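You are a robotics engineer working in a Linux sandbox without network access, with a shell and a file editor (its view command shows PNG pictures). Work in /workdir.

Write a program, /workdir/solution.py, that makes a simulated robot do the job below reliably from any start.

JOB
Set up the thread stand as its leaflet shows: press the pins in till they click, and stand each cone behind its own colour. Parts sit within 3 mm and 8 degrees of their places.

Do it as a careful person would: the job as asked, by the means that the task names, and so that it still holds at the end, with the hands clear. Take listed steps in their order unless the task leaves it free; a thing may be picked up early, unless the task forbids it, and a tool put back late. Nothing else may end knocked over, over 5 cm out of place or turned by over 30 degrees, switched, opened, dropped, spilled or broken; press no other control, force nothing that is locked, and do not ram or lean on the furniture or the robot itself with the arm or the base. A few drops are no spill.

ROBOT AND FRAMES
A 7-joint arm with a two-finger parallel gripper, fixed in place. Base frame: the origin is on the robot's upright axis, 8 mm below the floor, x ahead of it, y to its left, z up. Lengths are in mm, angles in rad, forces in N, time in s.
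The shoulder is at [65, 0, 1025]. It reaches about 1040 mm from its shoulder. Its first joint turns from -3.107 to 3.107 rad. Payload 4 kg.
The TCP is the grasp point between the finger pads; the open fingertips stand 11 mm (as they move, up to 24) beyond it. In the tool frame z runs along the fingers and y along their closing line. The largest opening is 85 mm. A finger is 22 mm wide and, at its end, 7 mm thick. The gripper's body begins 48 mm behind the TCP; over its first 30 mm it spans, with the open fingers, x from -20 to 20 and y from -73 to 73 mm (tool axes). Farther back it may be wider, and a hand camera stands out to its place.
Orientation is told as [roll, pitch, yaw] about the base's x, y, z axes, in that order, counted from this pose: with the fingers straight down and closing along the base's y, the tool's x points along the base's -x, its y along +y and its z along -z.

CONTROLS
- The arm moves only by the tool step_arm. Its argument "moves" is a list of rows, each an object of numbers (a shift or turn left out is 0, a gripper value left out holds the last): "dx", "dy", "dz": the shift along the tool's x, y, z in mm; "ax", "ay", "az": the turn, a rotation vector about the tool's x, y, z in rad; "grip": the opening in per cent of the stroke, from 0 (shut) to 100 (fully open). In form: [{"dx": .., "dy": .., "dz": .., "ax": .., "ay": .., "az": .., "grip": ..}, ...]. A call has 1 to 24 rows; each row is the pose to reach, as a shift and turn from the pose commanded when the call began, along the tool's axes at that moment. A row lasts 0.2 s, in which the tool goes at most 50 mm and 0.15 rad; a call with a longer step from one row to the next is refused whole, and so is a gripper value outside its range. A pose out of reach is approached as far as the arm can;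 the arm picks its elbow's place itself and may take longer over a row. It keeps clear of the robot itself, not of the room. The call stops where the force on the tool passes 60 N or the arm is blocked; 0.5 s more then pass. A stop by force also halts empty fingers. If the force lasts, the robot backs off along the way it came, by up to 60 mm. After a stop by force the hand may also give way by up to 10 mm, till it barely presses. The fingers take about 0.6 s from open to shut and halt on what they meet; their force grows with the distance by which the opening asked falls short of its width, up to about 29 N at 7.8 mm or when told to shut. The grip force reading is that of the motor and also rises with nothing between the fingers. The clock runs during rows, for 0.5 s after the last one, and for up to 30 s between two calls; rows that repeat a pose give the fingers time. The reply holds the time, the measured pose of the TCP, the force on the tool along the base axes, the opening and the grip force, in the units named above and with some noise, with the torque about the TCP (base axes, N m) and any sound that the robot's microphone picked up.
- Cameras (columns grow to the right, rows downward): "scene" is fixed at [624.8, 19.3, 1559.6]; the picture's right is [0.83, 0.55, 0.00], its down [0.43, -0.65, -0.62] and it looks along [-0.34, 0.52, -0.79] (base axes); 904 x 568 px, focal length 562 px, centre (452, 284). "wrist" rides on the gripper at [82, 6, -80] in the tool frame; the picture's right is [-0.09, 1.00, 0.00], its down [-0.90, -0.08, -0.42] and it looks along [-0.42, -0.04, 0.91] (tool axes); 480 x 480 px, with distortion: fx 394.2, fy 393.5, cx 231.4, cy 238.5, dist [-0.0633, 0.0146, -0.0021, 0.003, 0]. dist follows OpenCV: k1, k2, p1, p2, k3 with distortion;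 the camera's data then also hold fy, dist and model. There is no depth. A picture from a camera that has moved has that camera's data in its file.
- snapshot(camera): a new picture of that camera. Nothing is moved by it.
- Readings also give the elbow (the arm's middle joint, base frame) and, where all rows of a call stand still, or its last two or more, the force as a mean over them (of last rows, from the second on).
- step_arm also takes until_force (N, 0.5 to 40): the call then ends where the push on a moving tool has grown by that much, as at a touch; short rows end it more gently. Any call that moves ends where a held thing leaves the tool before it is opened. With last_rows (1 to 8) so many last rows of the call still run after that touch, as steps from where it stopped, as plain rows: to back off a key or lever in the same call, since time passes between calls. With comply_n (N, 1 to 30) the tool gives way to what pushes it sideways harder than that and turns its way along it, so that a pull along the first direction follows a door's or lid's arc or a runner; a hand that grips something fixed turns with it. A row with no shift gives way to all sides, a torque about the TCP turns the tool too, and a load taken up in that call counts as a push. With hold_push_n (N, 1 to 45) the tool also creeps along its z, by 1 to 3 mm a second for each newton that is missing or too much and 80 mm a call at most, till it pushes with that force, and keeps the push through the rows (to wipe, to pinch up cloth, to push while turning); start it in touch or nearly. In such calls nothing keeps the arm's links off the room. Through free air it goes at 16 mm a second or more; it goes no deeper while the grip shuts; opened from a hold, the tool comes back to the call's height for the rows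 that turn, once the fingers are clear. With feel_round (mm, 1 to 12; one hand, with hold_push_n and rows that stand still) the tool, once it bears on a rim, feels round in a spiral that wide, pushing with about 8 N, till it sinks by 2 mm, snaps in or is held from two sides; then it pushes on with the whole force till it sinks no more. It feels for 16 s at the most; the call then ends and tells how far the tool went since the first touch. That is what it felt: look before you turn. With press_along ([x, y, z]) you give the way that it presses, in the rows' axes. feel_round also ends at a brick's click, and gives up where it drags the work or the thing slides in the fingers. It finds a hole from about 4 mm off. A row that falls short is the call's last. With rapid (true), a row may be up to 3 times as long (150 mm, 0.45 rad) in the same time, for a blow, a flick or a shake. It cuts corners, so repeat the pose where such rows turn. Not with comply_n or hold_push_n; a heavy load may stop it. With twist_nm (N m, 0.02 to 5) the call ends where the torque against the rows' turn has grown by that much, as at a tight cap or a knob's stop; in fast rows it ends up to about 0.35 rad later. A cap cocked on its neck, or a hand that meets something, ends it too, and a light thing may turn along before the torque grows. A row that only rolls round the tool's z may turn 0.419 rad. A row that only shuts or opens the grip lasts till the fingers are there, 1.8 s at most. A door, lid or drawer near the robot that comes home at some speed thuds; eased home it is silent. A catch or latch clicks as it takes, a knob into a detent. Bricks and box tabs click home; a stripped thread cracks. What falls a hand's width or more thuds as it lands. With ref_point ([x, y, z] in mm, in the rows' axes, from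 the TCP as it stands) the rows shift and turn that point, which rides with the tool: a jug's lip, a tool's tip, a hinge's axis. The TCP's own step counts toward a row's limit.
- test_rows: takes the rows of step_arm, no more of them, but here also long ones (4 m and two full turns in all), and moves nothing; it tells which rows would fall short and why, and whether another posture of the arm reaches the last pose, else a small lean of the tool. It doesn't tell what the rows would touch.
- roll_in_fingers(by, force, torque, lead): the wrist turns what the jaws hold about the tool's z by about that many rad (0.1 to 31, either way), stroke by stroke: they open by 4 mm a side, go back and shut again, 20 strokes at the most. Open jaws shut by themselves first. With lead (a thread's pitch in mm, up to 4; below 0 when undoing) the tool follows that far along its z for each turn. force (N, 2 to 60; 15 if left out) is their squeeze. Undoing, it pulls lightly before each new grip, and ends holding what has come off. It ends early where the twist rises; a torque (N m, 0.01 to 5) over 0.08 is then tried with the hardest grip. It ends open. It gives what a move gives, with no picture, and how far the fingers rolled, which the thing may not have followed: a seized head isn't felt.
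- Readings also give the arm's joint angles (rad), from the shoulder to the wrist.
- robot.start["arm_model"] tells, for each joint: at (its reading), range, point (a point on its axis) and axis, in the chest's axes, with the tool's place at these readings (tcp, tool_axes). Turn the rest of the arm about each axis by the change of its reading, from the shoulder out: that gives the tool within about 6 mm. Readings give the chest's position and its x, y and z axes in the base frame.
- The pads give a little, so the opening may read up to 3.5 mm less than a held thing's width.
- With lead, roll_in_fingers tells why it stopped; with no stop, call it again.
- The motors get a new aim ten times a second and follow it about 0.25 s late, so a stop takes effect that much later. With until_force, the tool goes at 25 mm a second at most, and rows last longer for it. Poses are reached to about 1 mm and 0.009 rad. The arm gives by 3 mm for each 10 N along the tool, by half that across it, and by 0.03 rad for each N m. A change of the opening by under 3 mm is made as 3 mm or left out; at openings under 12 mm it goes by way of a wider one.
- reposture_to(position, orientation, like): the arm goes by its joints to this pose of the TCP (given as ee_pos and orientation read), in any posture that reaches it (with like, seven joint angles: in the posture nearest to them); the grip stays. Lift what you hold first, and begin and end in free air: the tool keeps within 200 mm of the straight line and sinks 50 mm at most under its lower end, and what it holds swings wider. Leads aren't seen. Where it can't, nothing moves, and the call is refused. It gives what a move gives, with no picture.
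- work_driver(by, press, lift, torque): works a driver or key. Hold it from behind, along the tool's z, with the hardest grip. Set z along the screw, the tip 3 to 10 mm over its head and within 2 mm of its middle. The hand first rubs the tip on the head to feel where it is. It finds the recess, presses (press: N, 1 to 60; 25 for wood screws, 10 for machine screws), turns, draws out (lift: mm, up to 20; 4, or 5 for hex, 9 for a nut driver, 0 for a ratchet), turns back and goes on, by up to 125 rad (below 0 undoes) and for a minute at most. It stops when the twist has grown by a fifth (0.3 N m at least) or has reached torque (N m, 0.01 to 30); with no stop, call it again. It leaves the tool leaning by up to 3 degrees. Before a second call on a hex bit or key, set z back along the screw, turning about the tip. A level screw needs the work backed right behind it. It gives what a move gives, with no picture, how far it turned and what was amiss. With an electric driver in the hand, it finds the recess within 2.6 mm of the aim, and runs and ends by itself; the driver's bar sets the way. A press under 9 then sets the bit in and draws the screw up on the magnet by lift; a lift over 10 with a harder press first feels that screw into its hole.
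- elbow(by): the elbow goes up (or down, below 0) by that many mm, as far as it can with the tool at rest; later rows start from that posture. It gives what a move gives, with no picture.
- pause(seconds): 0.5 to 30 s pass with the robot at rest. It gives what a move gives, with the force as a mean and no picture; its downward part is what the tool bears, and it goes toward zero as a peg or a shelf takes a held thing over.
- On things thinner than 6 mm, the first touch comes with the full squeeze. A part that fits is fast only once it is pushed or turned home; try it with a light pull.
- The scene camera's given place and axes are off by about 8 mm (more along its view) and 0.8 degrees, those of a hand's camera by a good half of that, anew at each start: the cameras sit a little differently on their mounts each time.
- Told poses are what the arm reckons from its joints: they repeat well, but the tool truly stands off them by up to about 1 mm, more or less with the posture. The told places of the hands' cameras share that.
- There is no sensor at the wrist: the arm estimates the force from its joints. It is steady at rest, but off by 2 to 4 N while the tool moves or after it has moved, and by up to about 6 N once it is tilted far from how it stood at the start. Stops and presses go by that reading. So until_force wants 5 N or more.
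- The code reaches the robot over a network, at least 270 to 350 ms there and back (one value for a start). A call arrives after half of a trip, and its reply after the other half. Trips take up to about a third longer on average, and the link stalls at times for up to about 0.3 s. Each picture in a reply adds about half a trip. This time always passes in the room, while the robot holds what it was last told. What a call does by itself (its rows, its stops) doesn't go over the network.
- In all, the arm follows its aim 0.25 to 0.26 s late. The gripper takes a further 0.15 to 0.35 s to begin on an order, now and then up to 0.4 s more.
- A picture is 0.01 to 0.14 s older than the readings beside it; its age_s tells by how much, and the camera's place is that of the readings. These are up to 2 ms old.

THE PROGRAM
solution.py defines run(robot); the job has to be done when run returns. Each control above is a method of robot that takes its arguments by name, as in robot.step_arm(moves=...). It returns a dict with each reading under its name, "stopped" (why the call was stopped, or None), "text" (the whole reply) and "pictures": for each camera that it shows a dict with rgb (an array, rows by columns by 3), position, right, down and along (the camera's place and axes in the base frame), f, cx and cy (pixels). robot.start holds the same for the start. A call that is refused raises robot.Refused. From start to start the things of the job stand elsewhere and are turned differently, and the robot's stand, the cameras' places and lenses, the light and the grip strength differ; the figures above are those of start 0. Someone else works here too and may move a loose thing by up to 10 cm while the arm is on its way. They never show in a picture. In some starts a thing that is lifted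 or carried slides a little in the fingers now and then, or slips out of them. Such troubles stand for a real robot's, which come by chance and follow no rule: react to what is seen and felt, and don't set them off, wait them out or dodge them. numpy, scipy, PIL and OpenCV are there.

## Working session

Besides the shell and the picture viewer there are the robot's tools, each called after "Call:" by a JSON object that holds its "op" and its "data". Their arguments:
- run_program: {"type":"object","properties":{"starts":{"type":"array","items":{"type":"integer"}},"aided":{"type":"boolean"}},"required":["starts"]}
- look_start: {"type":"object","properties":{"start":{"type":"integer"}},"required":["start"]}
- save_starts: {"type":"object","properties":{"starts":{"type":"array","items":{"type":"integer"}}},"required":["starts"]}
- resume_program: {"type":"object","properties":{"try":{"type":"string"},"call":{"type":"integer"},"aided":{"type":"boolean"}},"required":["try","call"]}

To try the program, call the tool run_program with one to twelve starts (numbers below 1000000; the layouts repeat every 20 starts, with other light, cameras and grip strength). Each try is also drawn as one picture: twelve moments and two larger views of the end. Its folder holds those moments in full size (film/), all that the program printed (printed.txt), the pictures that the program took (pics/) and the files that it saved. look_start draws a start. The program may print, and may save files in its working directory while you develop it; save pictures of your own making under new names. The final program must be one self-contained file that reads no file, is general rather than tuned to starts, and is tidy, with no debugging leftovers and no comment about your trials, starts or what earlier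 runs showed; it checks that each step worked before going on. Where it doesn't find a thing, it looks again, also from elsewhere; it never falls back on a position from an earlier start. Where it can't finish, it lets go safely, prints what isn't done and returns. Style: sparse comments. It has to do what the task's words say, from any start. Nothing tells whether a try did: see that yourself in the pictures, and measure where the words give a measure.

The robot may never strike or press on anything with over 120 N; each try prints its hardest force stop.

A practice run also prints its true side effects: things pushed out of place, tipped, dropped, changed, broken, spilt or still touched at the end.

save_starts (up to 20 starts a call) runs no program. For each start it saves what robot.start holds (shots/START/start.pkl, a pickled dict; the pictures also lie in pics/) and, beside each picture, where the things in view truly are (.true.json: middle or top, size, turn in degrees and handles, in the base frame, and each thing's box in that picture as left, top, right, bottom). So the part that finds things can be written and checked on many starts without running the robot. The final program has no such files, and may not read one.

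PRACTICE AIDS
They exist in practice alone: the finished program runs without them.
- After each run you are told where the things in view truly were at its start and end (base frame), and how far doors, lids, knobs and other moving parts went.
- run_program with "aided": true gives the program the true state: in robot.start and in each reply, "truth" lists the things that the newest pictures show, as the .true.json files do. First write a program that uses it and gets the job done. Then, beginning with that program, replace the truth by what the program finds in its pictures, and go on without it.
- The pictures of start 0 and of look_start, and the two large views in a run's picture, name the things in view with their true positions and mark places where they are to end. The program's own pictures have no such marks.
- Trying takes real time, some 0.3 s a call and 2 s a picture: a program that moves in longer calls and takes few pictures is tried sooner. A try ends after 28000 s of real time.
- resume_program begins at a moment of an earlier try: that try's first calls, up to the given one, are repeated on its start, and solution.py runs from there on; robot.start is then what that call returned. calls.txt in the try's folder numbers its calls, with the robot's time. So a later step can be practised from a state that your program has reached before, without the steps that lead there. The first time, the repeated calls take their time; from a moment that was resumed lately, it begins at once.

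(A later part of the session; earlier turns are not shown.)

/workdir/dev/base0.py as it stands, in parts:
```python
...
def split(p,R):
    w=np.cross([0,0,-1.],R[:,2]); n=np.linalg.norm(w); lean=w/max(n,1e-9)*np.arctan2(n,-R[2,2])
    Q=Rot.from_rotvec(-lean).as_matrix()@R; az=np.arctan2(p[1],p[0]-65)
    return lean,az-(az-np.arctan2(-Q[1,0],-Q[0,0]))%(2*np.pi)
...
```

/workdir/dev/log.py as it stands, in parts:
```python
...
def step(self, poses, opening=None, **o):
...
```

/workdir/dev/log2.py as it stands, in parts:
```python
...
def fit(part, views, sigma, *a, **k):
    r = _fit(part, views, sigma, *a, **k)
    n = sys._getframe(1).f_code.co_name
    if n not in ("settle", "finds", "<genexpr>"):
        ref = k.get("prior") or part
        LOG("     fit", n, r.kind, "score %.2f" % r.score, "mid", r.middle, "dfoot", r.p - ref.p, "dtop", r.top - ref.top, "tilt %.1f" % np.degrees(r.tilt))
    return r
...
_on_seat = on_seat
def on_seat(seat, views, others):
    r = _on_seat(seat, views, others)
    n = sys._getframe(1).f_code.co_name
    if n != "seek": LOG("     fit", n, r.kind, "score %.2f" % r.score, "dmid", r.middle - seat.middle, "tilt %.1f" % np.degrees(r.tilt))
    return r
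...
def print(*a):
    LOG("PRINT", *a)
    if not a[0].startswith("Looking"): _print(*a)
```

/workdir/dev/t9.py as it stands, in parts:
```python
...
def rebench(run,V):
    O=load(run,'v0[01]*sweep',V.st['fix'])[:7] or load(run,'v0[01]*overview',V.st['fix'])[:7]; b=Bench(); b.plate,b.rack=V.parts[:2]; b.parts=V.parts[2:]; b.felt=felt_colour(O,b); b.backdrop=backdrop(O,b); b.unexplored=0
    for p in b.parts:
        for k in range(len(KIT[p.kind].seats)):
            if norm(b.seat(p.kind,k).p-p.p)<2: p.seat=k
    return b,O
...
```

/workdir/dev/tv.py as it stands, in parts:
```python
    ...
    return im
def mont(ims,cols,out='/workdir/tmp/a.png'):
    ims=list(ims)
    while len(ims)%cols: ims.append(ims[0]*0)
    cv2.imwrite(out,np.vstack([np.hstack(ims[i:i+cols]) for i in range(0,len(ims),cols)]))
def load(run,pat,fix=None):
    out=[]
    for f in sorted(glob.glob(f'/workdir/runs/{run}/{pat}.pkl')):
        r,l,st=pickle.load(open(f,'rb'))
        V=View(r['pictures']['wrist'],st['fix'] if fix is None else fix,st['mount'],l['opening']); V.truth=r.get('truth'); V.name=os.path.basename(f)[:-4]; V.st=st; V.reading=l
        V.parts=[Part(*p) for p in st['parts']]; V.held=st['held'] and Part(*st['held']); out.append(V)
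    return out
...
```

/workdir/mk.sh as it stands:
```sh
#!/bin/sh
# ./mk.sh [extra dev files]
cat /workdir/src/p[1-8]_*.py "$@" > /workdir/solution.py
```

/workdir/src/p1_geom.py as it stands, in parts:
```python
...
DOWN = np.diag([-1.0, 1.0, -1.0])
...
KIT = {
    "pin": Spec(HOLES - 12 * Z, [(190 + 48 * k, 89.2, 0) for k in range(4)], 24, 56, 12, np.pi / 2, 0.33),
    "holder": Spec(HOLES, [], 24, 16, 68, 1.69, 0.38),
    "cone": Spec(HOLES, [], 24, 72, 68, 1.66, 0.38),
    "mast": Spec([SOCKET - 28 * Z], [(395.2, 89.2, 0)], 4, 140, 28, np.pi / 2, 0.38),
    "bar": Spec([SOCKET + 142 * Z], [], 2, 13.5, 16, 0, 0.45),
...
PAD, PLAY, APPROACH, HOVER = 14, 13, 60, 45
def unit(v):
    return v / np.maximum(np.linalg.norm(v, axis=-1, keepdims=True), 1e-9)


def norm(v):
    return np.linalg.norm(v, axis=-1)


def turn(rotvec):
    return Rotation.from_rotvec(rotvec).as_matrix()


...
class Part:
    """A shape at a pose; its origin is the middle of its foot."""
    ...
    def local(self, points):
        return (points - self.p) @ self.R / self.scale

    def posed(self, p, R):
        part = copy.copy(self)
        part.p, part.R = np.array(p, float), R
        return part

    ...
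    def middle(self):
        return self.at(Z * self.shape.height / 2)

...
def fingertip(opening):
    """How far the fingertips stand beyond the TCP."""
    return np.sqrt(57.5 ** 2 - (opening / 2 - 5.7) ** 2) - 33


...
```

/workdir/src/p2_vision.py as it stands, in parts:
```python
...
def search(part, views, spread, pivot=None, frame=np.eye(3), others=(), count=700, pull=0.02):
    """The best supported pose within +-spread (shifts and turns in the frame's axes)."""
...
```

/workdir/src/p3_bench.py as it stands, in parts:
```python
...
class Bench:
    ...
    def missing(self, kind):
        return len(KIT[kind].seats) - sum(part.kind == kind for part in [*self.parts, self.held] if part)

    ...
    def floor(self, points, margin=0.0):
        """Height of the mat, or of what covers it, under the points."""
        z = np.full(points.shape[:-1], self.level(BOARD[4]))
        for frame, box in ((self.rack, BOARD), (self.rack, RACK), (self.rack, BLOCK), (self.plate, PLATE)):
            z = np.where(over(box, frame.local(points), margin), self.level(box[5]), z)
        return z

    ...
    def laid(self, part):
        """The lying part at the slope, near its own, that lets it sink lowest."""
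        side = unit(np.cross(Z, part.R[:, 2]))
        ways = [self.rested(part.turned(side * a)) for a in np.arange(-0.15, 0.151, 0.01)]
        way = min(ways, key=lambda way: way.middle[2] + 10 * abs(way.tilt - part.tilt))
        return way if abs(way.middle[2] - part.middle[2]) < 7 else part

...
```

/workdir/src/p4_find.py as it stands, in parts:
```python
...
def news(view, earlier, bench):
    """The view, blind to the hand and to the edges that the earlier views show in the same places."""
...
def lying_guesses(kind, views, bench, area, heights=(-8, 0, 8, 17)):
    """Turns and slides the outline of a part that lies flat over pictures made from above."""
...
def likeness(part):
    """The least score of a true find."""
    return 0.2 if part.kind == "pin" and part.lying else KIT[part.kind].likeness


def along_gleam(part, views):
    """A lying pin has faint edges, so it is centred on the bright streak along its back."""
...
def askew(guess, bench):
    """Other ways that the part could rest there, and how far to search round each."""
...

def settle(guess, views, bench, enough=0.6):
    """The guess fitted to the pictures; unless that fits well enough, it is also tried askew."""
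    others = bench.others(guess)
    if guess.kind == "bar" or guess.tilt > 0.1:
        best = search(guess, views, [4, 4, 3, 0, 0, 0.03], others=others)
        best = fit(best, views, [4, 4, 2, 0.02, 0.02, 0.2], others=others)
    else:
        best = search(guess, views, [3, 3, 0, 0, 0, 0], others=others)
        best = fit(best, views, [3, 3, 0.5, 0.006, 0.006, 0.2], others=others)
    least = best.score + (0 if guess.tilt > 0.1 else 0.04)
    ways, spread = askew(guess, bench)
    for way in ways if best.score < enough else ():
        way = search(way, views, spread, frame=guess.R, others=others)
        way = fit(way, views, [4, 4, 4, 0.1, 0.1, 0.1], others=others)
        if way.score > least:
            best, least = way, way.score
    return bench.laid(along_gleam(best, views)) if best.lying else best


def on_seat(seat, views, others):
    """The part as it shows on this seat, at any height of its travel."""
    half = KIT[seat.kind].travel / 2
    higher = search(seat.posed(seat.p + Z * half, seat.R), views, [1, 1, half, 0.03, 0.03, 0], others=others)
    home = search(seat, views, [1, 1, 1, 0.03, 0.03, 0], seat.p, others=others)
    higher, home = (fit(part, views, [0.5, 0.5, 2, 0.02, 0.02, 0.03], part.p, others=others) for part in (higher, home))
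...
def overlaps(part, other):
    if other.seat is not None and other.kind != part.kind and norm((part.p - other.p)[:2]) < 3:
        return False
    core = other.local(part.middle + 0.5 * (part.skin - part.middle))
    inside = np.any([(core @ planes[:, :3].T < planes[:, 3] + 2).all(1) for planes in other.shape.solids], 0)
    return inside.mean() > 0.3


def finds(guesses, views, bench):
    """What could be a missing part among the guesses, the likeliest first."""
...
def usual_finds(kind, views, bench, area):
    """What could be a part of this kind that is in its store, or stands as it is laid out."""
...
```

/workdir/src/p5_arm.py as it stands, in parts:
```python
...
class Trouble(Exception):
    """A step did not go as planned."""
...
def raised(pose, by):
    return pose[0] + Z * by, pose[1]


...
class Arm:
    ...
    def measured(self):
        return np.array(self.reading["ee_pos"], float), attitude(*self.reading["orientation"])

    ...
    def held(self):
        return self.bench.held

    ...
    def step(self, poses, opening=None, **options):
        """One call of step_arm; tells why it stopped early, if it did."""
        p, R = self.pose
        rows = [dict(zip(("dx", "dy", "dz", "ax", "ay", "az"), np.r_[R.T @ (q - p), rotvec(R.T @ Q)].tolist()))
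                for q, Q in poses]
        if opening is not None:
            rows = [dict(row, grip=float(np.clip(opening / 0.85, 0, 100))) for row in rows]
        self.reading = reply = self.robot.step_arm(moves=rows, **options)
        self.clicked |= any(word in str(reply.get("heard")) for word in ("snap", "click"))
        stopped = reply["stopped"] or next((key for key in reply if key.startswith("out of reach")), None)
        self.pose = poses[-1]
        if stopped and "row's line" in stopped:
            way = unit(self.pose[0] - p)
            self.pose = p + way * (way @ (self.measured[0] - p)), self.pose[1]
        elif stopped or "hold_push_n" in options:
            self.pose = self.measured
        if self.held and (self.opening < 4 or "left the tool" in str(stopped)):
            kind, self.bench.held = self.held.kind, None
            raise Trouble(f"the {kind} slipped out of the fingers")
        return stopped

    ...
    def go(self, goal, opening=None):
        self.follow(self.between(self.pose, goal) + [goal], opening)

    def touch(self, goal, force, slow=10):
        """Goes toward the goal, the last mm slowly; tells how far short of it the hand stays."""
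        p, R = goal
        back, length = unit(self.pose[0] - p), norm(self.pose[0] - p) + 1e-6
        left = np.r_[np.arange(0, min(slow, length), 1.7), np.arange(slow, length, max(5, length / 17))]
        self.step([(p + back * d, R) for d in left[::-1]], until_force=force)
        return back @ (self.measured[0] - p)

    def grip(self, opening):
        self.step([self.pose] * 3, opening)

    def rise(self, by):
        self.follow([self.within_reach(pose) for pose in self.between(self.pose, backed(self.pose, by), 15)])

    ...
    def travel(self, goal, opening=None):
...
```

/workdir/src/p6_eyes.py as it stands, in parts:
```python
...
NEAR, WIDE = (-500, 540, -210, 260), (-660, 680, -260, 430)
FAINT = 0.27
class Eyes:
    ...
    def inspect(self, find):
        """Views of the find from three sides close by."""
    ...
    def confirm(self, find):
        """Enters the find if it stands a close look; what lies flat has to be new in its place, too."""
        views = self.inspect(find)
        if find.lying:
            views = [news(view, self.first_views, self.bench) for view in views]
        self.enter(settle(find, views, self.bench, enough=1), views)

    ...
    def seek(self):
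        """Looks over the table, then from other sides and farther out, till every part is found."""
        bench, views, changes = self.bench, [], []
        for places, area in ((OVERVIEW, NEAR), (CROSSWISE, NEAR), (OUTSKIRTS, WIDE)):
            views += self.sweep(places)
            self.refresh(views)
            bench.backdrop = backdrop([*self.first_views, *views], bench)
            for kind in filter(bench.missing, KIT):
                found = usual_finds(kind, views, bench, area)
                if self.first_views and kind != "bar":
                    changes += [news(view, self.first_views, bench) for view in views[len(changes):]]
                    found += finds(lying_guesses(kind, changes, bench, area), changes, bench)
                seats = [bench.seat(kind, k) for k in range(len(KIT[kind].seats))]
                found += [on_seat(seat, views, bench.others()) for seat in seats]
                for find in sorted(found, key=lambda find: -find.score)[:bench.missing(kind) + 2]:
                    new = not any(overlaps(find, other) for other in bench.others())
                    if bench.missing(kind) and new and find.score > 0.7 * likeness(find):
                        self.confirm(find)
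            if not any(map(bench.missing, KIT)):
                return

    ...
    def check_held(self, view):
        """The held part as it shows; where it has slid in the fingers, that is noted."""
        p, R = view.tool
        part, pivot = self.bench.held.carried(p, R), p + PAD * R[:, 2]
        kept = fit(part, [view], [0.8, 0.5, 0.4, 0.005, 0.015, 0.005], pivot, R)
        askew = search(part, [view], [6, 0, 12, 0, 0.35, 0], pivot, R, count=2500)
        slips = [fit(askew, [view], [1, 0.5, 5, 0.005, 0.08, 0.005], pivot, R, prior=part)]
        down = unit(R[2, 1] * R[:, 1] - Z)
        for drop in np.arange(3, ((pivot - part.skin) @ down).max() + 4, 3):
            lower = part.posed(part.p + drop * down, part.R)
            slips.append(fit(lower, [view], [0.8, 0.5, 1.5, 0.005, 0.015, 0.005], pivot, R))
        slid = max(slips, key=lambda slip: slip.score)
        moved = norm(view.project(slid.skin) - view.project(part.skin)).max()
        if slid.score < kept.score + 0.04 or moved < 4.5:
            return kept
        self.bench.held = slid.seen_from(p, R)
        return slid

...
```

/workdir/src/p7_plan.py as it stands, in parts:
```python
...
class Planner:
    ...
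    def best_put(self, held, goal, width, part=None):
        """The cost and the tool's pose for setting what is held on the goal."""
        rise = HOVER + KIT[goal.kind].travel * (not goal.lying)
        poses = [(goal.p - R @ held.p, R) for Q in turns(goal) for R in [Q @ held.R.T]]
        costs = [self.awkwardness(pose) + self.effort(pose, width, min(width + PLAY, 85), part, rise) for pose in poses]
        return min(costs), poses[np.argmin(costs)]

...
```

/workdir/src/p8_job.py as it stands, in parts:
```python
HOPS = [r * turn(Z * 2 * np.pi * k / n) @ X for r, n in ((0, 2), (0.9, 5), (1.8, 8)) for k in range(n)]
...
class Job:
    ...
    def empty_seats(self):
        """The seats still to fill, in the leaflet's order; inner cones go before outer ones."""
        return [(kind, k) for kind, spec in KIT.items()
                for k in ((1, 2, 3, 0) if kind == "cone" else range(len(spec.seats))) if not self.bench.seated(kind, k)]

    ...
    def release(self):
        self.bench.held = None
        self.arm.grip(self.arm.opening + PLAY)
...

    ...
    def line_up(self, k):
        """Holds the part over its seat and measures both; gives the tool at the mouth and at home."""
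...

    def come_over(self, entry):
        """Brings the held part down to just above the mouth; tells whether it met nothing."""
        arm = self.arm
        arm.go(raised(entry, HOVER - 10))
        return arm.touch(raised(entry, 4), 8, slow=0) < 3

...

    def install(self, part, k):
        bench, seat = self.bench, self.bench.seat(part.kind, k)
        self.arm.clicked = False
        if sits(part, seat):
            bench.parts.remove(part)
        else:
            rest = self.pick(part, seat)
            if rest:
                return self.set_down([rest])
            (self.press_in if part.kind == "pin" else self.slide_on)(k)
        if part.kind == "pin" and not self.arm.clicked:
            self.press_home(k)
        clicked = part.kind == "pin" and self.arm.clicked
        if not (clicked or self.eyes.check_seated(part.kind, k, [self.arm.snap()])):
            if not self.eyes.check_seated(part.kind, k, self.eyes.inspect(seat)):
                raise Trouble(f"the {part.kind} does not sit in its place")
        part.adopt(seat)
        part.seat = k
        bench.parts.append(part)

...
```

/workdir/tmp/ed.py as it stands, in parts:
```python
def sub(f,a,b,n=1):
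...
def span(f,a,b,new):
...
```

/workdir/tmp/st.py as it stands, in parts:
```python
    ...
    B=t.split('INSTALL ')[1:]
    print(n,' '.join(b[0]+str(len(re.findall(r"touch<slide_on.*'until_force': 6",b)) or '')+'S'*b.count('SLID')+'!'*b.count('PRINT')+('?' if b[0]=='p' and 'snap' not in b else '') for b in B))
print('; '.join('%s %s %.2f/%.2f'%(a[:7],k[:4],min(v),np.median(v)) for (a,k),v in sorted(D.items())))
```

```bash
cd /workdir && cp -r src tmp/src_v2a && python - <<'E'
import sys; sys.path.insert(0,'/workdir/tmp')
from ed import *
# A
span('src/p6_eyes.py','                for find in sorted(found, key=lambda find: -find.score)[:','            if not any(map(bench.missing, KIT)):\n                return','''                found = sorted(filter(promising, found), key=lambda find: -find.score)
                for find in itertools.islice(filter(promising, found), bench.missing(kind) + 2):
                    self.confirm(find)
''')
sub('src/p6_eyes.py','''        bench, views, changes = self.bench, [], []
''','''        def promising(find):
            new = not any(overlaps(find, other) for other in bench.others())
            return new and bench.missing(find.kind) and find.score > 0.7 * likeness(find)

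        bench, views, changes = self.bench, [], []
''')
# B
sub('src/p5_arm.py','''        elif stopped or "hold_push_n" in options:''','''        elif stopped:''')
sub('src/p5_arm.py','''    def grip(self, opening):
''','''    def give(self, force):
        """How far the tool shifts and turns under a force on it."""
        p, R = self.measured
        levers = p - [self.shoulder, self.reading["elbow"], p - self.HAND * R[:, 2]]
        bends = np.cross(levers, force) * [[1e-6], [1e-6], [3e-6]]
        return np.cross(bends, levers).sum(0) + R @ (force @ R * [0.15, 0.15, 0.3]), bends.sum(0)

    def press(self, lowest):
        """Presses straight down, harder and harder, till it clicks or the tool is that low."""
        (x, y, _), R = self.pose
        for force in (10, 15, 20, 25, 30, 34, 38, 42, 46, 49, 49):
            z = self.measured[0][2]
            shift, bend = self.give(force * Z)
            if self.clicked or z < lowest or self.step([([x, y, z] - shift, turn(-bend) @ R)] * 2):
                break
        self.go((np.array([x, y, self.measured[0][2]]), R))

    def grip(self, opening):
''')
span('src/p8_job.py','    def come_over(self, entry):','    def install(self','''    def insert(self, k):
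        """Tries the mouth at the aim, then round it; a miss shifts things, so it looks anew each time."""
        arm = self.arm
        for offset in HOPS:
            entry, home = [(p + offset, R) for p, R in self.line_up(k)]
            arm.go(raised(entry, HOVER - 10))
            clear = arm.touch(raised(entry, 4), 8, slow=0) < 3
            depth = clear and 8 - arm.touch(raised(entry, -8), 6)
            if arm.held.kind == "pin" and depth > 2.2:
                arm.press(home[0][2] - 2)
                return self.release()
            if depth > 5 and any(arm.touch(raised(home, -4), force) < 6.5 for force in (8, 12, 18)):
                return self.release()
            arm.go(raised(arm.pose, max(10, entry[0][2] + 15 - arm.pose[0][2])))
        raise Trouble(f"the {arm.held.kind} did not go onto its seat")

    def press_home(self, k):
        """Presses a pin that stands in its hole with the shut fingertips."""
        arm, bench = self.arm, self.bench
        seat = bench.seat("pin", k)
        pin = on_seat(seat, self.eyes.inspect(seat), bench.others())
        if pin.score < FAINT or pin.p[2] > seat.p[2] + 11:
            raise Trouble("the pin is not in its hole")
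        bench.parts.append(pin)
        under = Part("pin", pin.scale, Z * (fingertip(0) + norm(pin.top - pin.p)), DOWN)
        _, pose = self.planner.best_put(under, seat, 0, pin)
        arm.grip(0)
        arm.travel(raised(pose, 25))
        arm.touch(raised(pose, -3), 6)
        arm.press(pose[0][2] - 2.5)
        proud = arm.pose[0][2] - pose[0][2]
        arm.rise(APPROACH)
        if not arm.clicked and abs(proud) > 1.5:
            raise Trouble("the pin does not click home")
        bench.parts.remove(pin)

''')
sub('src/p8_job.py','''            (self.press_in if part.kind == "pin" else self.slide_on)(k)''','''            self.insert(k)''')
# C
span('src/p4_find.py','def settle(','def on_seat','''def settle(guess, views, bench, enough=0.6):
    """The guess fitted to the pictures; unless that fits well enough, it is also tried askew."""
    def merit(part):
        on_an_edge = np.ptp([bench.floor(part.skin, margin) for margin in (-6, 6)]) > 0
        return part.score - (0.12 < part.tilt < 1.2) * (0.04 if on_an_edge else 0.15)

    others = bench.others(guess)
    if guess.kind == "bar" or guess.tilt > 0.1:
        best = search(guess, views, [4, 4, 3, 0, 0, 0.03], others=others)
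        best = fit(best, views, [4, 4, 2, 0.02, 0.02, 0.2], others=others)
    else:
        best = search(guess, views, [3, 3, 0, 0, 0, 0], others=others)
        best = fit(best, views, [3, 3, 0.5, 0.006, 0.006, 0.2], others=others)
    ways, spread = askew(guess, bench)
    least = merit(best) + 0.02 * (guess.tilt < 0.1)
    for way in ways if merit(best) < enough else ():
        way = search(way, views, spread, frame=guess.R, others=others)
        way = fit(way, views, [4, 4, 4, 0.1, 0.1, 0.1], others=others)
        if merit(way) > least:
            best, least = way, merit(way)
    return bench.laid(along_gleam(best, views)) if best.lying else best


''')
# D
span('src/p6_eyes.py','        down = unit(R[2, 1]','        slid = max(','''        down = unit(R[2, 1] * R[:, 1] - Z)
        for way in [down] + [part.R[:, 0], -part.R[:, 0]] * (part.kind == "bar"):
            for length in np.arange(3, ((pivot - part.skin) @ way).max() + 4, 3):
                slip = part.posed(part.p + length * way, part.R)
                slips.append(fit(slip, [view], [0.8, 0.5, 1.5, 0.005, 0.015, 0.005], pivot, R))
''')
sub('tmp/st.py','touch<slide_on','touch<insert')
E
grep -n "home + offset" -r tmp/src_v2a/p8_job.py
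cat > dev/pins.py <<'E'
_choose = Job.choose
def choose(self):
    if self.empty_seats()[0][0] != "pin": raise SystemExit
    return _choose(self)
Job.choose = choose
_run = run
def run(robot):
    with contextlib.suppress(SystemExit): _run(robot)
E
./mk.sh dev/log.py dev/log2.py dev/pins.py && OMP_NUM_THREADS=1 python -c "import solution" && rm -f log.txt
```

```text
163:                if any(arm.touch((home + offset / 2 - 4 * Z, R), force) < 6.5 for force in (8, 12, 18)):
```

Call:
{"op": "run_program", "data": {"starts": [1001,14,137,148], "aided": true}}

```text
start 1001: the program ran to its end; ended at 277 s after 136 calls; force stops 0; side effects: none; picture: runs/023_start1001/film.png
truly, at the start (base frame, mm): cone holder middle [418.0, 557.0, 760.0], turned 44.0 degrees; pink thread cone middle [153.0, 740.0, 806.0], turned 163.0 degrees; cone holder middle [440.0, 485.0, 767.0], turned 132.0 degrees; teal thread cone middle [151.0, 551.0, 806.0], turned 37.0 degrees; cone holder middle [636.0, 327.0, 764.0], turned -2.0 degrees; orange thread cone middle [231.0, 650.0, 806.0], turned -70.0 degrees; cone holder middle [493.0, 101.0, 767.0], turned -104.0 degrees; purple thread cone middle [68.0, 670.0, 806.0], turned -99.0 degrees; square mast middle [650.0, 226.0, 842.0], turned -43.0 degrees; guide bar middle [589.0, 222.0, 766.0], turned -40.0 degrees; cone pin middle [513.0, 367.0, 791.0], turned -26.0 degrees; cone pin middle [545.0, 334.0, 791.0], turned 137.0 degrees; cone pin middle [577.0, 301.0, 791.0], turned -142.0 degrees; cone pin middle [609.0, 268.0, 791.0], turned 10.0 degrees; thread stand base middle [325.0, 438.0, 775.0], turned -46.0 degrees; thread stand project board middle [325.0, 438.0, 763.0], turned -46.0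 degrees
truly, at the end (base frame, mm): cone holder middle [418.0, 557.0, 760.0], turned 44.0 degrees; pink thread cone middle [153.0, 740.0, 806.0], turned 163.0 degrees; cone holder middle [440.0, 485.0, 767.0], turned 132.0 degrees; teal thread cone middle [151.0, 551.0, 806.0], turned 37.0 degrees; cone holder middle [636.0, 328.0, 764.0], turned -2.0 degrees; orange thread cone middle [231.0, 650.0, 806.0], turned -70.0 degrees; cone holder middle [493.0, 101.0, 767.0], turned -104.0 degrees; purple thread cone middle [68.0, 670.0, 806.0], turned -99.0 degrees; square mast middle [650.0, 226.0, 842.0], turned -43.0 degrees; guide bar middle [589.0, 222.0, 766.0], turned -40.0 degrees; cone pin middle [250.0, 498.0, 797.0], turned -40.0 degrees; cone pin middle [294.0, 452.0, 797.0], turned 137.0 degrees; cone pin middle [338.0, 407.0, 797.0], turned -128.0 degrees; cone pin middle [382.0, 361.0, 797.0], turned 10.0 degrees; thread stand base middle [325.0, 438.0, 775.0], turned -46.0 degrees; thread stand project board middle [325.0, 438.0, 763.0], turned -46.0 degrees

start 14: the program ran to its end; ended at 213 s after 97 calls; force stops 0; side effects: none; picture: runs/023_start14/film.png
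truly, at the start (base frame, mm): cone holder middle [457.0, 565.0, 759.0], turned 56.0 degrees; pink thread cone middle [54.0, 746.0, 804.0], turned -67.0 degrees; cone holder middle [299.0, 380.0, 766.0], turned -16.0 degrees; teal thread cone middle [100.0, 591.0, 804.0], turned 9.0 degrees; cone holder middle [577.0, 266.0, 766.0], turned 70.0 degrees; orange thread cone middle [161.0, 697.0, 804.0], turned 43.0 degrees; cone holder middle [435.0, 204.0, 763.0], turned -77.0 degrees; purple thread cone middle [5.0, 687.0, 804.0], turned 145.0 degrees; square mast middle [601.0, 328.0, 839.0], turned 152.0 degrees; guide bar middle [493.0, 232.0, 765.0], turned -75.0 degrees; cone pin middle [465.0, 469.0, 790.0], turned -44.0 degrees; cone pin middle [500.0, 441.0, 790.0], turned -27.0 degrees; cone pin middle [535.0, 413.0, 790.0], turned -162.0 degrees; cone pin middle [570.0, 385.0, 790.0], turned 146.0 degrees; thread stand base middle [274.0, 515.0, 774.0], turned -39.0 degrees; thread stand project board middle [274.0, 514.0, 763.0], turned -39.0 degrees
truly, at the end (base frame, mm): cone holder middle [457.0, 565.0, 759.0], turned 56.0 degrees; pink thread cone middle [54.0, 746.0, 804.0], turned -67.0 degrees; cone holder middle [299.0, 380.0, 766.0], turned -16.0 degrees; teal thread cone middle [100.0, 591.0, 804.0], turned 9.0 degrees; cone holder middle [577.0, 266.0, 766.0], turned 70.0 degrees; orange thread cone middle [161.0, 696.0, 804.0], turned 43.0 degrees; cone holder middle [435.0, 204.0, 763.0], turned -77.0 degrees; purple thread cone middle [5.0, 687.0, 804.0], turned 145.0 degrees; square mast middle [601.0, 328.0, 839.0], turned 152.0 degrees; guide bar middle [493.0, 232.0, 765.0], turned -75.0 degrees; cone pin middle [194.0, 564.0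, 796.0], turned -45.0 degrees; cone pin middle [242.0, 525.0, 795.0], turned -27.0 degrees; cone pin middle [291.0, 486.0, 795.0], turned -162.0 degrees; cone pin middle [339.0, 447.0, 795.0], turned 146.0 degrees; thread stand base middle [274.0, 515.0, 774.0], turned -39.0 degrees; thread stand project board middle [274.0, 514.0, 763.0], turned -39.0 degrees

start 137: the program ran to its end; ended at 205 s after 87 calls; force stops 0; side effects: none; picture: runs/023_start137/film.png
truly, at the start (base frame, mm): cone holder middle [367.0, 634.0, 763.0], turned -111.0 degrees; pink thread cone middle [141.0, 751.0, 807.0], turned 110.0 degrees; cone holder middle [407.0, 329.0, 770.0], turned 178.0 degrees; teal thread cone middle [127.0, 612.0, 807.0], turned 106.0 degrees; cone holder middle [531.0, 298.0, 770.0], turned 85.0 degrees; orange thread cone middle [205.0, 666.0, 807.0], turned -73.0 degrees; cone holder middle [596.0, 176.0, 763.0], turned 88.0 degrees; purple thread cone middle [41.0, 676.0, 807.0], turned 103.0 degrees; square mast middle [596.0, 297.0, 842.0], turned 125.0 degrees; guide bar middle [402.0, 233.0, 768.0], turned -42.0 degrees; cone pin middle [479.0, 410.0, 793.0], turned -63.0 degrees; cone pin middle [509.0, 377.0, 793.0], turned 77.0 degrees; cone pin middle [539.0, 345.0, 793.0], turned -10.0 degrees; cone pin middle [569.0, 312.0, 793.0], turned 117.0 degrees; thread stand base middle [298.0, 483.0, 777.0], turned -47.0 degrees; thread stand project board middle [298.0, 482.0, 766.0], turned -47.0 degrees
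truly, at the end (base frame, mm): cone holder middle [367.0, 634.0, 763.0], turned -111.0 degrees; pink thread cone middle [141.0, 751.0, 807.0], turned 110.0 degrees; cone holder middle [407.0, 329.0, 770.0], turned 178.0 degrees; teal thread cone middle [127.0, 612.0, 807.0], turned 106.0 degrees; cone holder middle [531.0, 298.0, 770.0], turned 85.0 degrees; orange thread cone middle [205.0, 666.0, 807.0], turned -73.0 degrees; cone holder middle [596.0, 176.0, 763.0], turned 88.0 degrees; square mast middle [596.0, 297.0, 842.0], turned 125.0 degrees; guide bar middle [402.0, 233.0, 768.0], turned -42.0 degrees; cone pin middle [227.0, 541.0, 799.0], turned -62.0 degrees; cone pin middle [268.0, 497.0, 799.0], turned 106.0 degrees; cone pin middle [310.0, 452.0, 799.0], turned 3.0 degrees; cone pin middle [352.0, 407.0, 799.0], turned 116.0 degrees; thread stand base middle [298.0, 482.0, 777.0], turned -47.0 degrees; thread stand project board middle [298.0, 482.0, 766.0], turned -47.0 degrees; thread stand leaflet middle [568.0, 656.0, 881.0], turned -38.0 degrees

start 148: the program ran to its end; ended at 207 s after 95 calls; force stops 0; side effects: none; picture: runs/023_start148/film.png
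truly, at the start (base frame, mm): cone holder middle [522.0, 551.0, 748.0], turned -79.0 degrees; pink thread cone middle [204.0, 791.0, 796.0], turned 50.0 degrees; cone holder middle [464.0, 519.0, 756.0], turned -128.0 degrees; teal thread cone middle [194.0, 637.0, 796.0], turned -158.0 degrees; cone holder middle [591.0, 166.0, 756.0], turned 81.0 degrees; orange thread cone middle [297.0, 703.0, 796.0], turned 108.0 degrees; cone holder middle [558.0, 274.0, 756.0], turned 13.0 degrees; purple thread cone middle [142.0, 737.0, 796.0], turned -89.0 degrees; square mast middle [670.0, 239.0, 833.0], turned 131.0 degrees; guide bar middle [464.0, 164.0, 754.0], turned -102.0 degrees; cone pin middle [565.0, 398.0, 781.0], turned -20.0 degrees; cone pin middle [595.0, 361.0, 781.0], turned -86.0 degrees; cone pin middle [626.0, 325.0, 781.0], turned -22.0 degrees; cone pin middle [656.0, 288.0, 781.0], turned -125.0 degrees; thread stand base middle [375.0, 486.0, 764.0], turned -50.0 degrees; thread stand project board middle [375.0, 486.0, 752.0], turned -50.0 degrees
truly, at the end (base frame, mm): cone holder middle [522.0, 551.0, 748.0], turned -79.0 degrees; pink thread cone middle [204.0, 791.0, 796.0], turned 50.0 degrees; cone holder middle [464.0, 518.0, 756.0], turned -128.0 degrees; teal thread cone middle [193.0, 637.0, 796.0], turned -158.0 degrees; cone holder middle [591.0, 166.0, 756.0], turned 81.0 degrees; orange thread cone middle [297.0, 703.0, 796.0], turned 108.0 degrees; cone holder middle [558.0, 274.0, 756.0], turned 13.0 degrees; purple thread cone middle [142.0, 737.0, 796.0], turned -89.0 degrees; square mast middle [669.0, 238.0, 833.0], turned 131.0 degrees; guide bar middle [464.0, 164.0, 754.0], turned -102.0 degrees; cone pin middle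 [303.0, 554.0, 787.0], turned -18.0 degrees; cone pin middle [344.0, 504.0, 788.0], turned -85.0 degrees; cone pin middle [386.0, 453.0, 787.0], turned -22.0 degrees; cone pin middle [428.0, 403.0, 787.0], turned -125.0 degrees; thread stand base middle [375.0, 486.0, 764.0], turned -50.0 degrees; thread stand project board middle [375.0, 486.0, 752.0], turned -50.0 degrees
```

```bash
cd /workdir && cat > tmp/pr.py <<'E'
import sys,re,glob,numpy as np
for f in sorted(glob.glob(f'/workdir/runs/{sys.argv[1]}/log.txt')):
    print(f.split('/')[-2])
    for b in open(f).read().split('INSTALL ')[1:]:
        if b[0]!='p': continue
        out=[];p0=None
        for l in b.split('\n'):
            if 'PRINT' in l: out.append(l[20:])
            if not re.search(r'touch<insert|press<|touch<press_home',l): continue
            g=lambda k: np.array(eval(re.search(' '+k+r'(\[[^\]]*\])',l).group(1)))
            if p0 is None or 'touch<press_home' in l: p0=g('p'); out.append('|TIP' if 'home' in l else ''); continue
            d=g('p')-p0; F=g('F')
            out.append('%s%.1f(%.1f)%.0f/%.0f%s'%('t' if 'touch' in l else '',-d[2],np.hypot(*d[:2]),F[2],np.hypot(*F[:2]),'*'*('snap' in l)+'!'*('stopped' in l and 'touch' not in l)))
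        print('  ',' '.join(out))
E
python tmp/pr.py '023*'
```

```text
023_start1001
    t6.4(0.1)2/1 7.6(0.3)10/1 10.1(0.3)12/1 11.0(0.1)20/2 11.6(0.1)26/2 16.3(0.1)22/3*
    t5.2(0.4)1/1 t0.9(0.2)1/1 t7.3(0.5)3/1 10.1(0.6)8/3 11.3(0.1)16/1 15.8(0.5)15/2*
    t5.9(0.5)4/1 8.9(0.5)8/1 10.0(0.8)16/1 11.0(0.9)21/1 15.0(0.9)21/3*
    t5.7(0.3)2/2 t0.6(0.8)1/1 t6.1(0.6)2/1 t0.9(1.0)0/1 t5.1(0.5)1/2 t-0.2(1.3)1/2 t4.8(1.0)2/1 t-0.1(0.9)1/1 t6.1(0.6)2/1 t0.3(1.2)0/1 t6.3(0.6)3/1 7.9(0.6)9/2 10.2(0.4)13/2 11.2(0.4)20/2 15.6(0.6)18/4*
023_start137
    t10.6(0.4)2/1 14.8(0.1)3/3*
    t10.3(1.0)2/2 14.8(0.5)4/4*
    t11.0(0.4)4/1 15.0(0.4)4/3*
    t11.1(0.4)4/1 14.7(0.5)4/3*
023_start14
    t9.3(0.6)1/1 10.4(0.2)8/3 14.5(0.4)7/4*
    t5.6(0.1)-0/1 t-0.0(0.2)1/1 t10.0(0.0)4/2 11.9(0.2)8/2 15.4(0.7)8/4*
    t9.4(0.1)5/1 11.6(0.2)7/2 14.9(0.3)10/2*
    t10.4(0.6)5/1 13.4(0.2)7/3 15.4(0.5)11/3*
023_start148
    t11.5(0.6)2/3 15.6(0.4)3/5 17.5(0.5)12/4*
    t10.5(0.8)5/2 14.5(0.9)5/3*
    t4.6(0.1)0/1 t0.8(0.8)-1/3 t10.7(0.7)4/1 15.3(0.9)4/5*
    t10.2(0.6)3/3 15.1(0.3)4/4*
```

```bash
cd /workdir && python - <<'E'
import sys; sys.path.insert(0,'/workdir/tmp')
from ed import *
span('src/p5_arm.py','    def press(self, lowest):','    def grip(','''    def press(self, lowest, most=49):
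        """Presses straight down, harder and harder, till it clicks or is that low; gives the height reached."""
        (x, y, _), R = self.pose
        for force in [*range(10, most, 4), most, most]:
            z, (shift, bend) = self.measured[0][2], self.give(force * Z)
            if self.clicked or z < lowest or self.step([([x, y, z] - shift, turn(-bend) @ R)] * 2):
                break
        z = self.measured[0][2]
        self.go((np.array([x, y, z]), R))
        return z

''')
span('src/p8_job.py','    def insert(self, k):','    def press_home','''    def press_in(self, entry, home):
        """Tells whether the pin went into its hole; a weak grip may leave it short of the click."""
        entered = self.arm.press(entry[0][2] - 3, most=18) < entry[0][2] - 2.5
        if entered:
            self.arm.press(home[0][2] - 2)
        return entered

    def slide_on(self, entry, home):
        entered = self.arm.measured[0][2] < entry[0][2] - 5
        return entered and any(self.arm.touch(raised(home, -4), force) < 6.5 for force in (8, 12, 18))

    def insert(self, k):
        """Tries the mouth at the aim, then round it; a miss shifts things, so it looks anew each time."""
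        arm = self.arm
        finish = self.press_in if arm.held.kind == "pin" else self.slide_on
        for offset in HOPS:
            entry, home = [(p + share * offset, R) for (p, R), share in zip(self.line_up(k), (1, 0.5))]
            arm.go(raised(entry, HOVER - 10))
            if arm.touch(raised(entry, 4), 8, slow=0) < 3:
                arm.touch(raised(entry, -8), 6)
                if finish(entry, home):
                    return self.release()
            arm.go(raised(arm.pose, max(10, entry[0][2] + 15 - arm.pose[0][2])))
        raise Trouble(f"the {arm.held.kind} did not go onto its seat")

''')
E
cat > dev/tip.py <<'E'
def press_in(self, entry, home):
    return self.arm.press(entry[0][2] - 3, most=18) < entry[0][2] - 2.5
Job.press_in = press_in
E
./mk.sh dev/log.py dev/log2.py dev/pins.py dev/tip.py && OMP_NUM_THREADS=1 python -c "import solution" && rm -f log.txt
```

```text
(no output)
```

Call:
{"op": "run_program", "data": {"starts": [1001,149,145], "aided": true}}

```text
start 1001: the program ran to its end; ended at 617 s after 257 calls; force stops 1, the hardest at 60 N; side effects: none; picture: runs/024_start1001/film.png
truly, at the start (base frame, mm): cone holder middle [418.0, 557.0, 760.0], turned 44.0 degrees; pink thread cone middle [153.0, 740.0, 806.0], turned 163.0 degrees; cone holder middle [440.0, 485.0, 767.0], turned 132.0 degrees; teal thread cone middle [151.0, 551.0, 806.0], turned 37.0 degrees; cone holder middle [636.0, 327.0, 764.0], turned -2.0 degrees; orange thread cone middle [231.0, 650.0, 806.0], turned -70.0 degrees; cone holder middle [493.0, 101.0, 767.0], turned -104.0 degrees; purple thread cone middle [68.0, 670.0, 806.0], turned -99.0 degrees; square mast middle [650.0, 226.0, 842.0], turned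 -43.0 degrees; guide bar middle [589.0, 222.0, 766.0], turned -40.0 degrees; cone pin middle [513.0, 367.0, 791.0], turned -26.0 degrees; cone pin middle [545.0, 334.0, 791.0], turned 137.0 degrees; cone pin middle [577.0, 301.0, 791.0], turned -142.0 degrees; cone pin middle [609.0, 268.0, 791.0], turned 10.0 degrees; thread stand base middle [325.0, 438.0, 775.0], turned -46.0 degrees; thread stand project board middle [325.0, 438.0, 763.0], turned -46.0 degrees
truly, at the end (base frame, mm): cone holder middle [418.0, 557.0, 760.0], turned 44.0 degrees; pink thread cone middle [153.0, 740.0, 806.0], turned 163.0 degrees; cone holder middle [440.0, 485.0, 767.0], turned 132.0 degrees; teal thread cone middle [151.0, 551.0, 806.0], turned 37.0 degrees; cone holder middle [636.0, 328.0, 764.0], turned -2.0 degrees; orange thread cone middle [231.0, 650.0, 806.0], turned -70.0 degrees; cone holder middle [493.0, 101.0, 767.0], turned -104.0 degrees; purple thread cone middle [68.0, 670.0, 806.0], turned -99.0 degrees; square mast middle [650.0, 226.0, 842.0], turned -43.0 degrees; guide bar middle [589.0, 222.0, 766.0], turned -40.0 degrees; cone pin middle [383.0, 361.0, 797.0], turned 76.0 degrees; cone pin middle [250.0, 498.0, 797.0], turned 138.0 degrees; cone pin middle [294.0, 452.0, 797.0], turned -143.0 degrees; cone pin middle [338.0, 407.0, 797.0], turned 7.0 degrees; thread stand base middle [325.0, 438.0, 775.0], turned -46.0 degrees; thread stand project board middle [325.0, 438.0, 763.0], turned -46.0 degrees

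start 149: the program ran to its end; ended at 317 s after 142 calls; force stops 0; side effects: none; picture: runs/024_start149/film.png
truly, at the start (base frame, mm): cone holder middle [288.0, 485.0, 768.0], turned -19.0 degrees; pink thread cone middle [237.0, 814.0, 806.0], turned -133.0 degrees; cone holder middle [442.0, 270.0, 768.0], turned -157.0 degrees; teal thread cone middle [220.0, 628.0, 806.0], turned 37.0 degrees; cone holder middle [573.0, 289.0, 768.0], turned -99.0 degrees; orange thread cone middle [298.0, 710.0, 806.0], turned 154.0 degrees; cone holder middle [701.0, 245.0, 768.0], turned 148.0 degrees; purple thread cone middle [157.0, 741.0, 806.0], turned 15.0 degrees; square mast middle [715.0, 291.0, 842.0], turned 131.0 degrees; guide bar middle [514.0, 263.0, 766.0], turned 116.0 degrees; cone pin middle [586.0, 438.0, 792.0], turned -83.0 degrees; cone pin middle [616.0, 404.0, 792.0], turned -19.0 degrees; cone pin middle [646.0, 369.0, 792.0], turned 75.0 degrees; cone pin middle [676.0, 335.0, 792.0], turned -175.0 degrees
truly, at the end (base frame, mm): cone holder middle [288.0, 485.0, 768.0], turned -19.0 degrees; pink thread cone middle [237.0, 814.0, 806.0], turned -133.0 degrees; cone holder middle [442.0, 270.0, 768.0], turned -157.0 degrees; teal thread cone middle [220.0, 628.0, 806.0], turned 37.0 degrees; cone holder middle [573.0, 289.0, 768.0], turned -99.0 degrees; orange thread cone middle [298.0, 710.0, 806.0], turned 154.0 degrees; purple thread cone middle [157.0, 741.0, 806.0], turned 15.0 degrees; guide bar middle [514.0, 263.0, 766.0], turned 116.0 degrees; cone pin middle [331.0, 582.0, 797.0], turned -82.0 degrees; cone pin middle [372.0, 535.0, 797.0], turned -19.0 degrees; cone pin middle [414.0,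 487.0, 797.0], turned 75.0 degrees; cone pin middle [455.0, 440.0, 797.0], turned -160.0 degrees; thread stand base middle [402.0, 519.0, 775.0], turned -49.0 degrees; thread stand project board middle [402.0, 519.0, 764.0], turned -49.0 degrees; thread stand leaflet middle [630.0, 726.0, 878.0], turned -66.0 degrees

start 145: the program ran to its end; ended at 321 s after 138 calls; force stops 0; side effects: none; picture: runs/024_start145/film.png
truly, at the start (base frame, mm): cone holder middle [135.0, 491.0, 768.0], turned 7.0 degrees; pink thread cone middle [47.0, 778.0, 806.0], turned -140.0 degrees; cone holder middle [473.0, 511.0, 768.0], turned 24.0 degrees; teal thread cone middle [75.0, 599.0, 806.0], turned 54.0 degrees; cone holder middle [467.0, 283.0, 768.0], turned -12.0 degrees; orange thread cone middle [161.0, 697.0, 806.0], turned 103.0 degrees; cone holder middle [538.0, 255.0, 768.0], turned -170.0 degrees; purple thread cone middle [-6.0, 684.0, 806.0], turned 141.0 degrees; square mast middle [593.0, 317.0, 842.0], turned 127.0 degrees; guide bar middle [440.0, 207.0, 766.0], turned -64.0 degrees; cone pin middle [459.0, 466.0, 792.0], turned -66.0 degrees; cone pin middle [494.0, 437.0, 792.0], turned -113.0 degrees; cone pin middle [529.0, 407.0, 792.0], turned -146.0 degrees; cone pin middle [564.0, 378.0, 792.0], turned -79.0 degrees
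truly, at the end (base frame, mm): cone holder middle [135.0, 491.0, 768.0], turned 7.0 degrees; pink thread cone middle [47.0, 778.0, 806.0], turned -140.0 degrees; cone holder middle [473.0, 511.0, 768.0], turned 24.0 degrees; teal thread cone middle [75.0, 599.0, 806.0], turned 54.0 degrees; cone holder middle [467.0, 283.0, 768.0], turned -12.0 degrees; orange thread cone middle [161.0, 697.0, 806.0], turned 103.0 degrees; cone holder middle [538.0, 255.0, 768.0], turned -170.0 degrees; purple thread cone middle [-6.0, 684.0, 806.0], turned 141.0 degrees; square mast middle [593.0, 317.0, 842.0], turned 127.0 degrees; guide bar middle [440.0, 207.0, 766.0], turned -64.0 degrees; cone pin middle [331.0, 448.0, 797.0], turned -67.0 degrees; cone pin middle [282.0, 489.0, 798.0], turned -113.0 degrees; cone pin middle [234.0, 529.0, 798.0], turned -145.0 degrees; cone pin middle [186.0, 569.0, 797.0], turned -78.0 degrees; thread stand base middle [266.0, 518.0, 775.0], turned -40.0 degrees; thread stand project board middle [266.0, 518.0, 764.0], turned -40.0 degrees
```

```bash
cd /workdir && python tmp/pr.py '024*'; grep -h "fit press_home" runs/024*/log.txt
```

```text
024_start1001
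    t6.4(0.4)2/1 8.1(0.4)10/1  the pin is not in its hole.
    t5.4(0.1)3/2 7.5(0.2)10/3  the pin is not in its hole.
    t6.9(0.6)3/2 10.1(0.7)8/2 |TIP 0.4(0.6)10/1 0.8(0.9)14/1 1.8(1.0)18/1 5.3(1.7)-0/2*!
    t3.2(0.4)0/1 6.1(1.0)5/3 8.7(0.9)10/2 |TIP 0.3(1.6)10/2 0.8(1.3)14/2 1.2(1.6)18/2 1.7(1.9)22/1 5.9(2.2)20/1*
    t6.1(0.1)2/3 9.0(0.4)7/2 |TIP 0.3(0.5)10/1 0.7(0.9)12/1 1.2(0.7)16/1 2.1(0.6)20/2 6.0(1.8)19/2*
    t6.0(0.7)1/2 7.4(0.5)10/3 |TIP 1.5(1.0)10/2 3.7(1.0)12/2 4.2(1.2)20/2 5.0(0.4)24/1 5.6(0.5)28/1 9.6(1.4)25/1*
024_start145
    t9.4(0.4)5/1 |TIP 4.1(1.7)5/0*
    t5.3(0.1)-0/1 9.8(0.9)3/3 |TIP 3.9(2.2)4/1*
    t11.2(0.5)5/1 |TIP
    t5.6(0.8)0/2 10.2(1.0)2/3 |TIP
024_start149
    t9.7(0.7)3/2 |TIP 1.0(0.4)9/0 4.8(1.5)8/1*
    t9.1(1.2)4/2 |TIP 3.8(1.0)6/1*
    t10.6(0.3)3/2 |TIP 1.3(1.4)8/1 5.2(2.2)8/1*
    t9.7(0.7)4/2 |TIP 3.8(1.4)6/1*
     fit press_home pin score 0.18 dmid [-0.88  0.45  0.81] tilt 1.1
     fit press_home pin score 0.11 dmid [0.3  0.5  0.67] tilt 0.8
     fit press_home pin score 0.59 dmid [0.45 0.18 5.09] tilt 0.6
     fit press_home pin score 0.57 dmid [-0.76  0.52  6.18] tilt 0.4
     fit press_home pin score 0.62 dmid [-0.18  0.42  6.43] tilt 0.7
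     fit press_home pin score 0.72 dmid [ 0.65  0.03 10.43] tilt 1.1
     fit press_home pin score 0.67 dmid [0.33 0.13 4.29] tilt 0.5
     fit press_home pin score 0.60 dmid [0.02 0.07 4.98] tilt 0.2
     fit press_home pin score 0.50 dmid [0.12 0.38 3.6 ] tilt 0.6
     fit press_home pin score 0.49 dmid [0.49 0.25 3.15] tilt 0.3
     fit press_home pin score 0.67 dmid [-0.08 -0.6   5.34] tilt 0.7
     fit press_home pin score 0.58 dmid [-0.69 -0.56  4.26] tilt 0.7
     fit press_home pin score 0.55 dmid [ 0.31 -0.55  5.11] tilt 0.5
     fit press_home pin score 0.58 dmid [-0.15 -0.    5.36] tilt 0.5
```

```bash
cd /workdir && python tmp/ev.py 024_start1001; grep -B3 -A1 "snap" runs/024_start1001/log.txt | head -5 | sed -E 's/ j \[[^]]*\]//; s/ +/ /g' | cut -c1-250
```

```text
#0 pin 0
  v017 P the pin is not in its hole.
  v027 INSPECT pin [259 464 775] s0.39 tilt 90 => pin [260 464 775] s0.33 tilt 90 IN tilt 90 truth-mine [-0.24 -0.48 -0.26] #1 pin 0
  v027 PLAN cost 4.44 w 9.6/24 toolz [0.21 -0.63 -0.74] uv [-66 -29 23] None ~P
  v042 INSPECT pin [371 562 757] s0.61 tilt 90 => pin [371 562 757] s0.53 tilt 90 IN tilt 90 truth-mine [0.24 -0.49 0.02] #2 pin 0 #3 pin 1 #4 pin 2 #5 pin 3
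  v057 PLAN cost 3.72 w 9.6/24 toolz [-0.44 0.5 -0.74] uv [-58 125 5.17] None
 press<press_home<install 2 t394.1 p[249.1, 498.1, 864.1] o[-0.002, -0.002, 2.868] e[0.56 1.91 6.18] F[-0.5, 0.1, 10.5] w0.0 
 press<press_home<install 2 t395.4 p[249.3, 497.7, 863.7] o[-0.003, 0.0, 2.868] e[1.14 2.27 8.8 ] F[-0.8, 1.2, 14.3] w0.0 
 press<press_home<install 2 t396.6 p[248.9, 497.8, 862.7] o[0.0, 0.002, 2.868] e[ 1.14 3.13 10.82] F[-0.6, 1.1, 17.7] w0.0 
 press<press_home<install 2 t397.9 p[248.8, 497.1, 859.2] o[0.0, 0.002, 2.868] e[0. 0. 0.] F[-1.2, 1.5, -0.3] w0.0 stopped in row 2: the force on the tool passed its limit at 60 N (the readings are from af {'heard': 'snap'}
 follow<go<press 2 t399.2 p[249.3, 498.0, 858.8] o[0.002, 0.002, 2.868] e[-0.22 -0.07 -0.4 ] F[-2.3, 1.1, -0.8] w0.0 
```

```bash
cd /workdir/dev && ls ../runs/018_start8 | sed -n 30,60p | tr '\n' ' '; cat > t15.py <<'E'
from t12 import *
def cands(run,a,kind,n,area=NEAR):
    Vs=views(run,a,n); b,O=rebench(run,Vs[0]); O=O+load(run,'v00*plate',Vs[0].st['fix']); t=time.time(); N=[news(V,O,b) for V in Vs]
    F=usual_finds(kind,Vs,b,area)+finds(lying_guesses(kind,N,b,area),N,b)
    F=sorted([f for f in F if not any(overlaps(f,o) for o in b.others())],key=lambda f:-f.score)
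    T={tuple(t['centre']):t for V in Vs for t in V.truth if kind in t['name'].split()[-1] and min([norm(p.middle-t['centre']) for p in b.parts])>8}
    print(run,len(Vs),'truth',[(k,t['tilt'],b.rack.local(np.array(k)).round()) for k,t in T.items()],' | '.join('%s %.2f t%.0f'%(f.middle.round(),f.score,np.degrees(f.tilt)) for f in F[:4]),'%.0fs'%(time.time()-t))
    return Vs,b,O,N,F,T
if __name__=='__main__':
  for c in sys.argv[1:]:
    run,a,kind,n=c.split(':'); cands(run,int(a),kind,int(n))
E
(OMP_NUM_THREADS=1 python t15.py 018_start6:20:pin:7 018_start10:31:holder:7 & OMP_NUM_THREADS=1 python t15.py 018_start8:31:pin:7 022_start102:62:cone:7; wait)
```

```text
v022_sweep.pkl v023_sweep.pkl v024_sweep.pkl v025_inspect.pkl v026_inspect.pkl v027_inspect.pkl v028_check_loose.pkl v029_line_up.pkl v030_check_loose.pkl v031_sweep.pkl v032_sweep.pkl v033_sweep.pkl v034_sweep.pkl v035_sweep.pkl v036_sweep.pkl v037_sweep.pkl v038_sweep.pkl v039_sweep.pkl v040_sweep.pkl v041_sweep.pkl v042_sweep.pkl v043_sweep.pkl v044_sweep.pkl v045_sweep.pkl v046_sweep.pkl v047_sweep.pkl v048_sweep.pkl v049_sweep.pkl v050_sweep.pkl v051_sweep.pkl v052_sweep.pkl 018_start6 7 truth [((316.0, 371.0, 758.0), 90, array([180., -48.,   5.]))] [227. 476. 808.] 0.37 t0 | [317. 372. 758.] 0.34 t90 | [186. 523. 808.] 0.33 t0 | [479. 379. 806.] 0.32 t0 20s
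018_start10 7 truth [((361.0, 448.0, 756.0), 97, array([ 72., -82.,  14.]))] [362. 447. 755.] 0.33 t97 | [361. 446. 747.] 0.28 t177 | [172. 686. 756.] 0.25 t0 | [661. 291. 757.] 0.11 t86 23s
018_start8 7 truth [((498.0, 362.0, 746.0), 90, array([174.,  15.,   5.]))] [498. 360. 746.] 0.44 t90 | [617. 316. 796.] 0.31 t1 | [318. 480. 799.] 0.31 t0 | [402. 379. 798.] 0.31 t0 20s
022_start102 7 truth [((152.0, 842.0, 807.0), 0, array([-327.,   79.,   55.]))] [152. 842. 807.] 0.57 t0 | [ 64. 569. 799.] 0.19 t0 | [506. 530. 799.] 0.16 t0 | [348. 732. 800.] 0.15 t1 30s
```

```bash
cd /workdir && cat > tmp/ins.py <<'E'
import sys,re,glob,collections,numpy as np
D=collections.defaultdict(list)
for r in sys.argv[1:]:
  for f in sorted(glob.glob(f'/workdir/runs/{r}/log.txt')):
    for l in open(f):
        m=re.search(r'INSPECT (\w+) .*? s([\d.]+) .*=> \w+ .*? s([\d.]+) tilt (\d+)',l)
        if not m: continue
        e=re.search(r'truth-mine \[([^\]]*)\]',l); ok=bool(e) and np.linalg.norm(np.array(e.group(1).split(),float))<8
        D[m.group(1),'lying' if 45<int(m.group(4))<135 else 'up',ok].append('%s>%s'%(m.group(2)[1:],m.group(3)[1:]))
for k,v in sorted(D.items()): 
    v=sorted(set(v),key=lambda s:s[-3:],reverse=not k[2]); print(k,len(v),' '.join(v[:14]))
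E
python tmp/ins.py '018*' '02*'
```

```text
('bar', 'up', np.True_) 4 .53>.50 .61>.56 .59>.58 .62>.66
('cone', 'lying', np.True_) 2 .49>.45 .53>.47
('cone', 'up', np.True_) 4 .64>.60 .62>.61 .66>.62 .65>.62
('holder', 'lying', np.True_) 1 .62>.53
('holder', 'up', np.True_) 4 .76>.56 .75>.57 .80>.58 .79>.62
('mast', 'up', np.True_) 1 .66>.63
('pin', 'lying', np.False_) 2 .47>.25 .46>.24
('pin', 'lying', np.True_) 4 .39>.33 .60>.40 .52>.44 .61>.53
('pin', 'up', np.False_) 2 .53>.24 .51>.22
('pin', 'up', np.True_) 2 .48>.39 .62>.57
```

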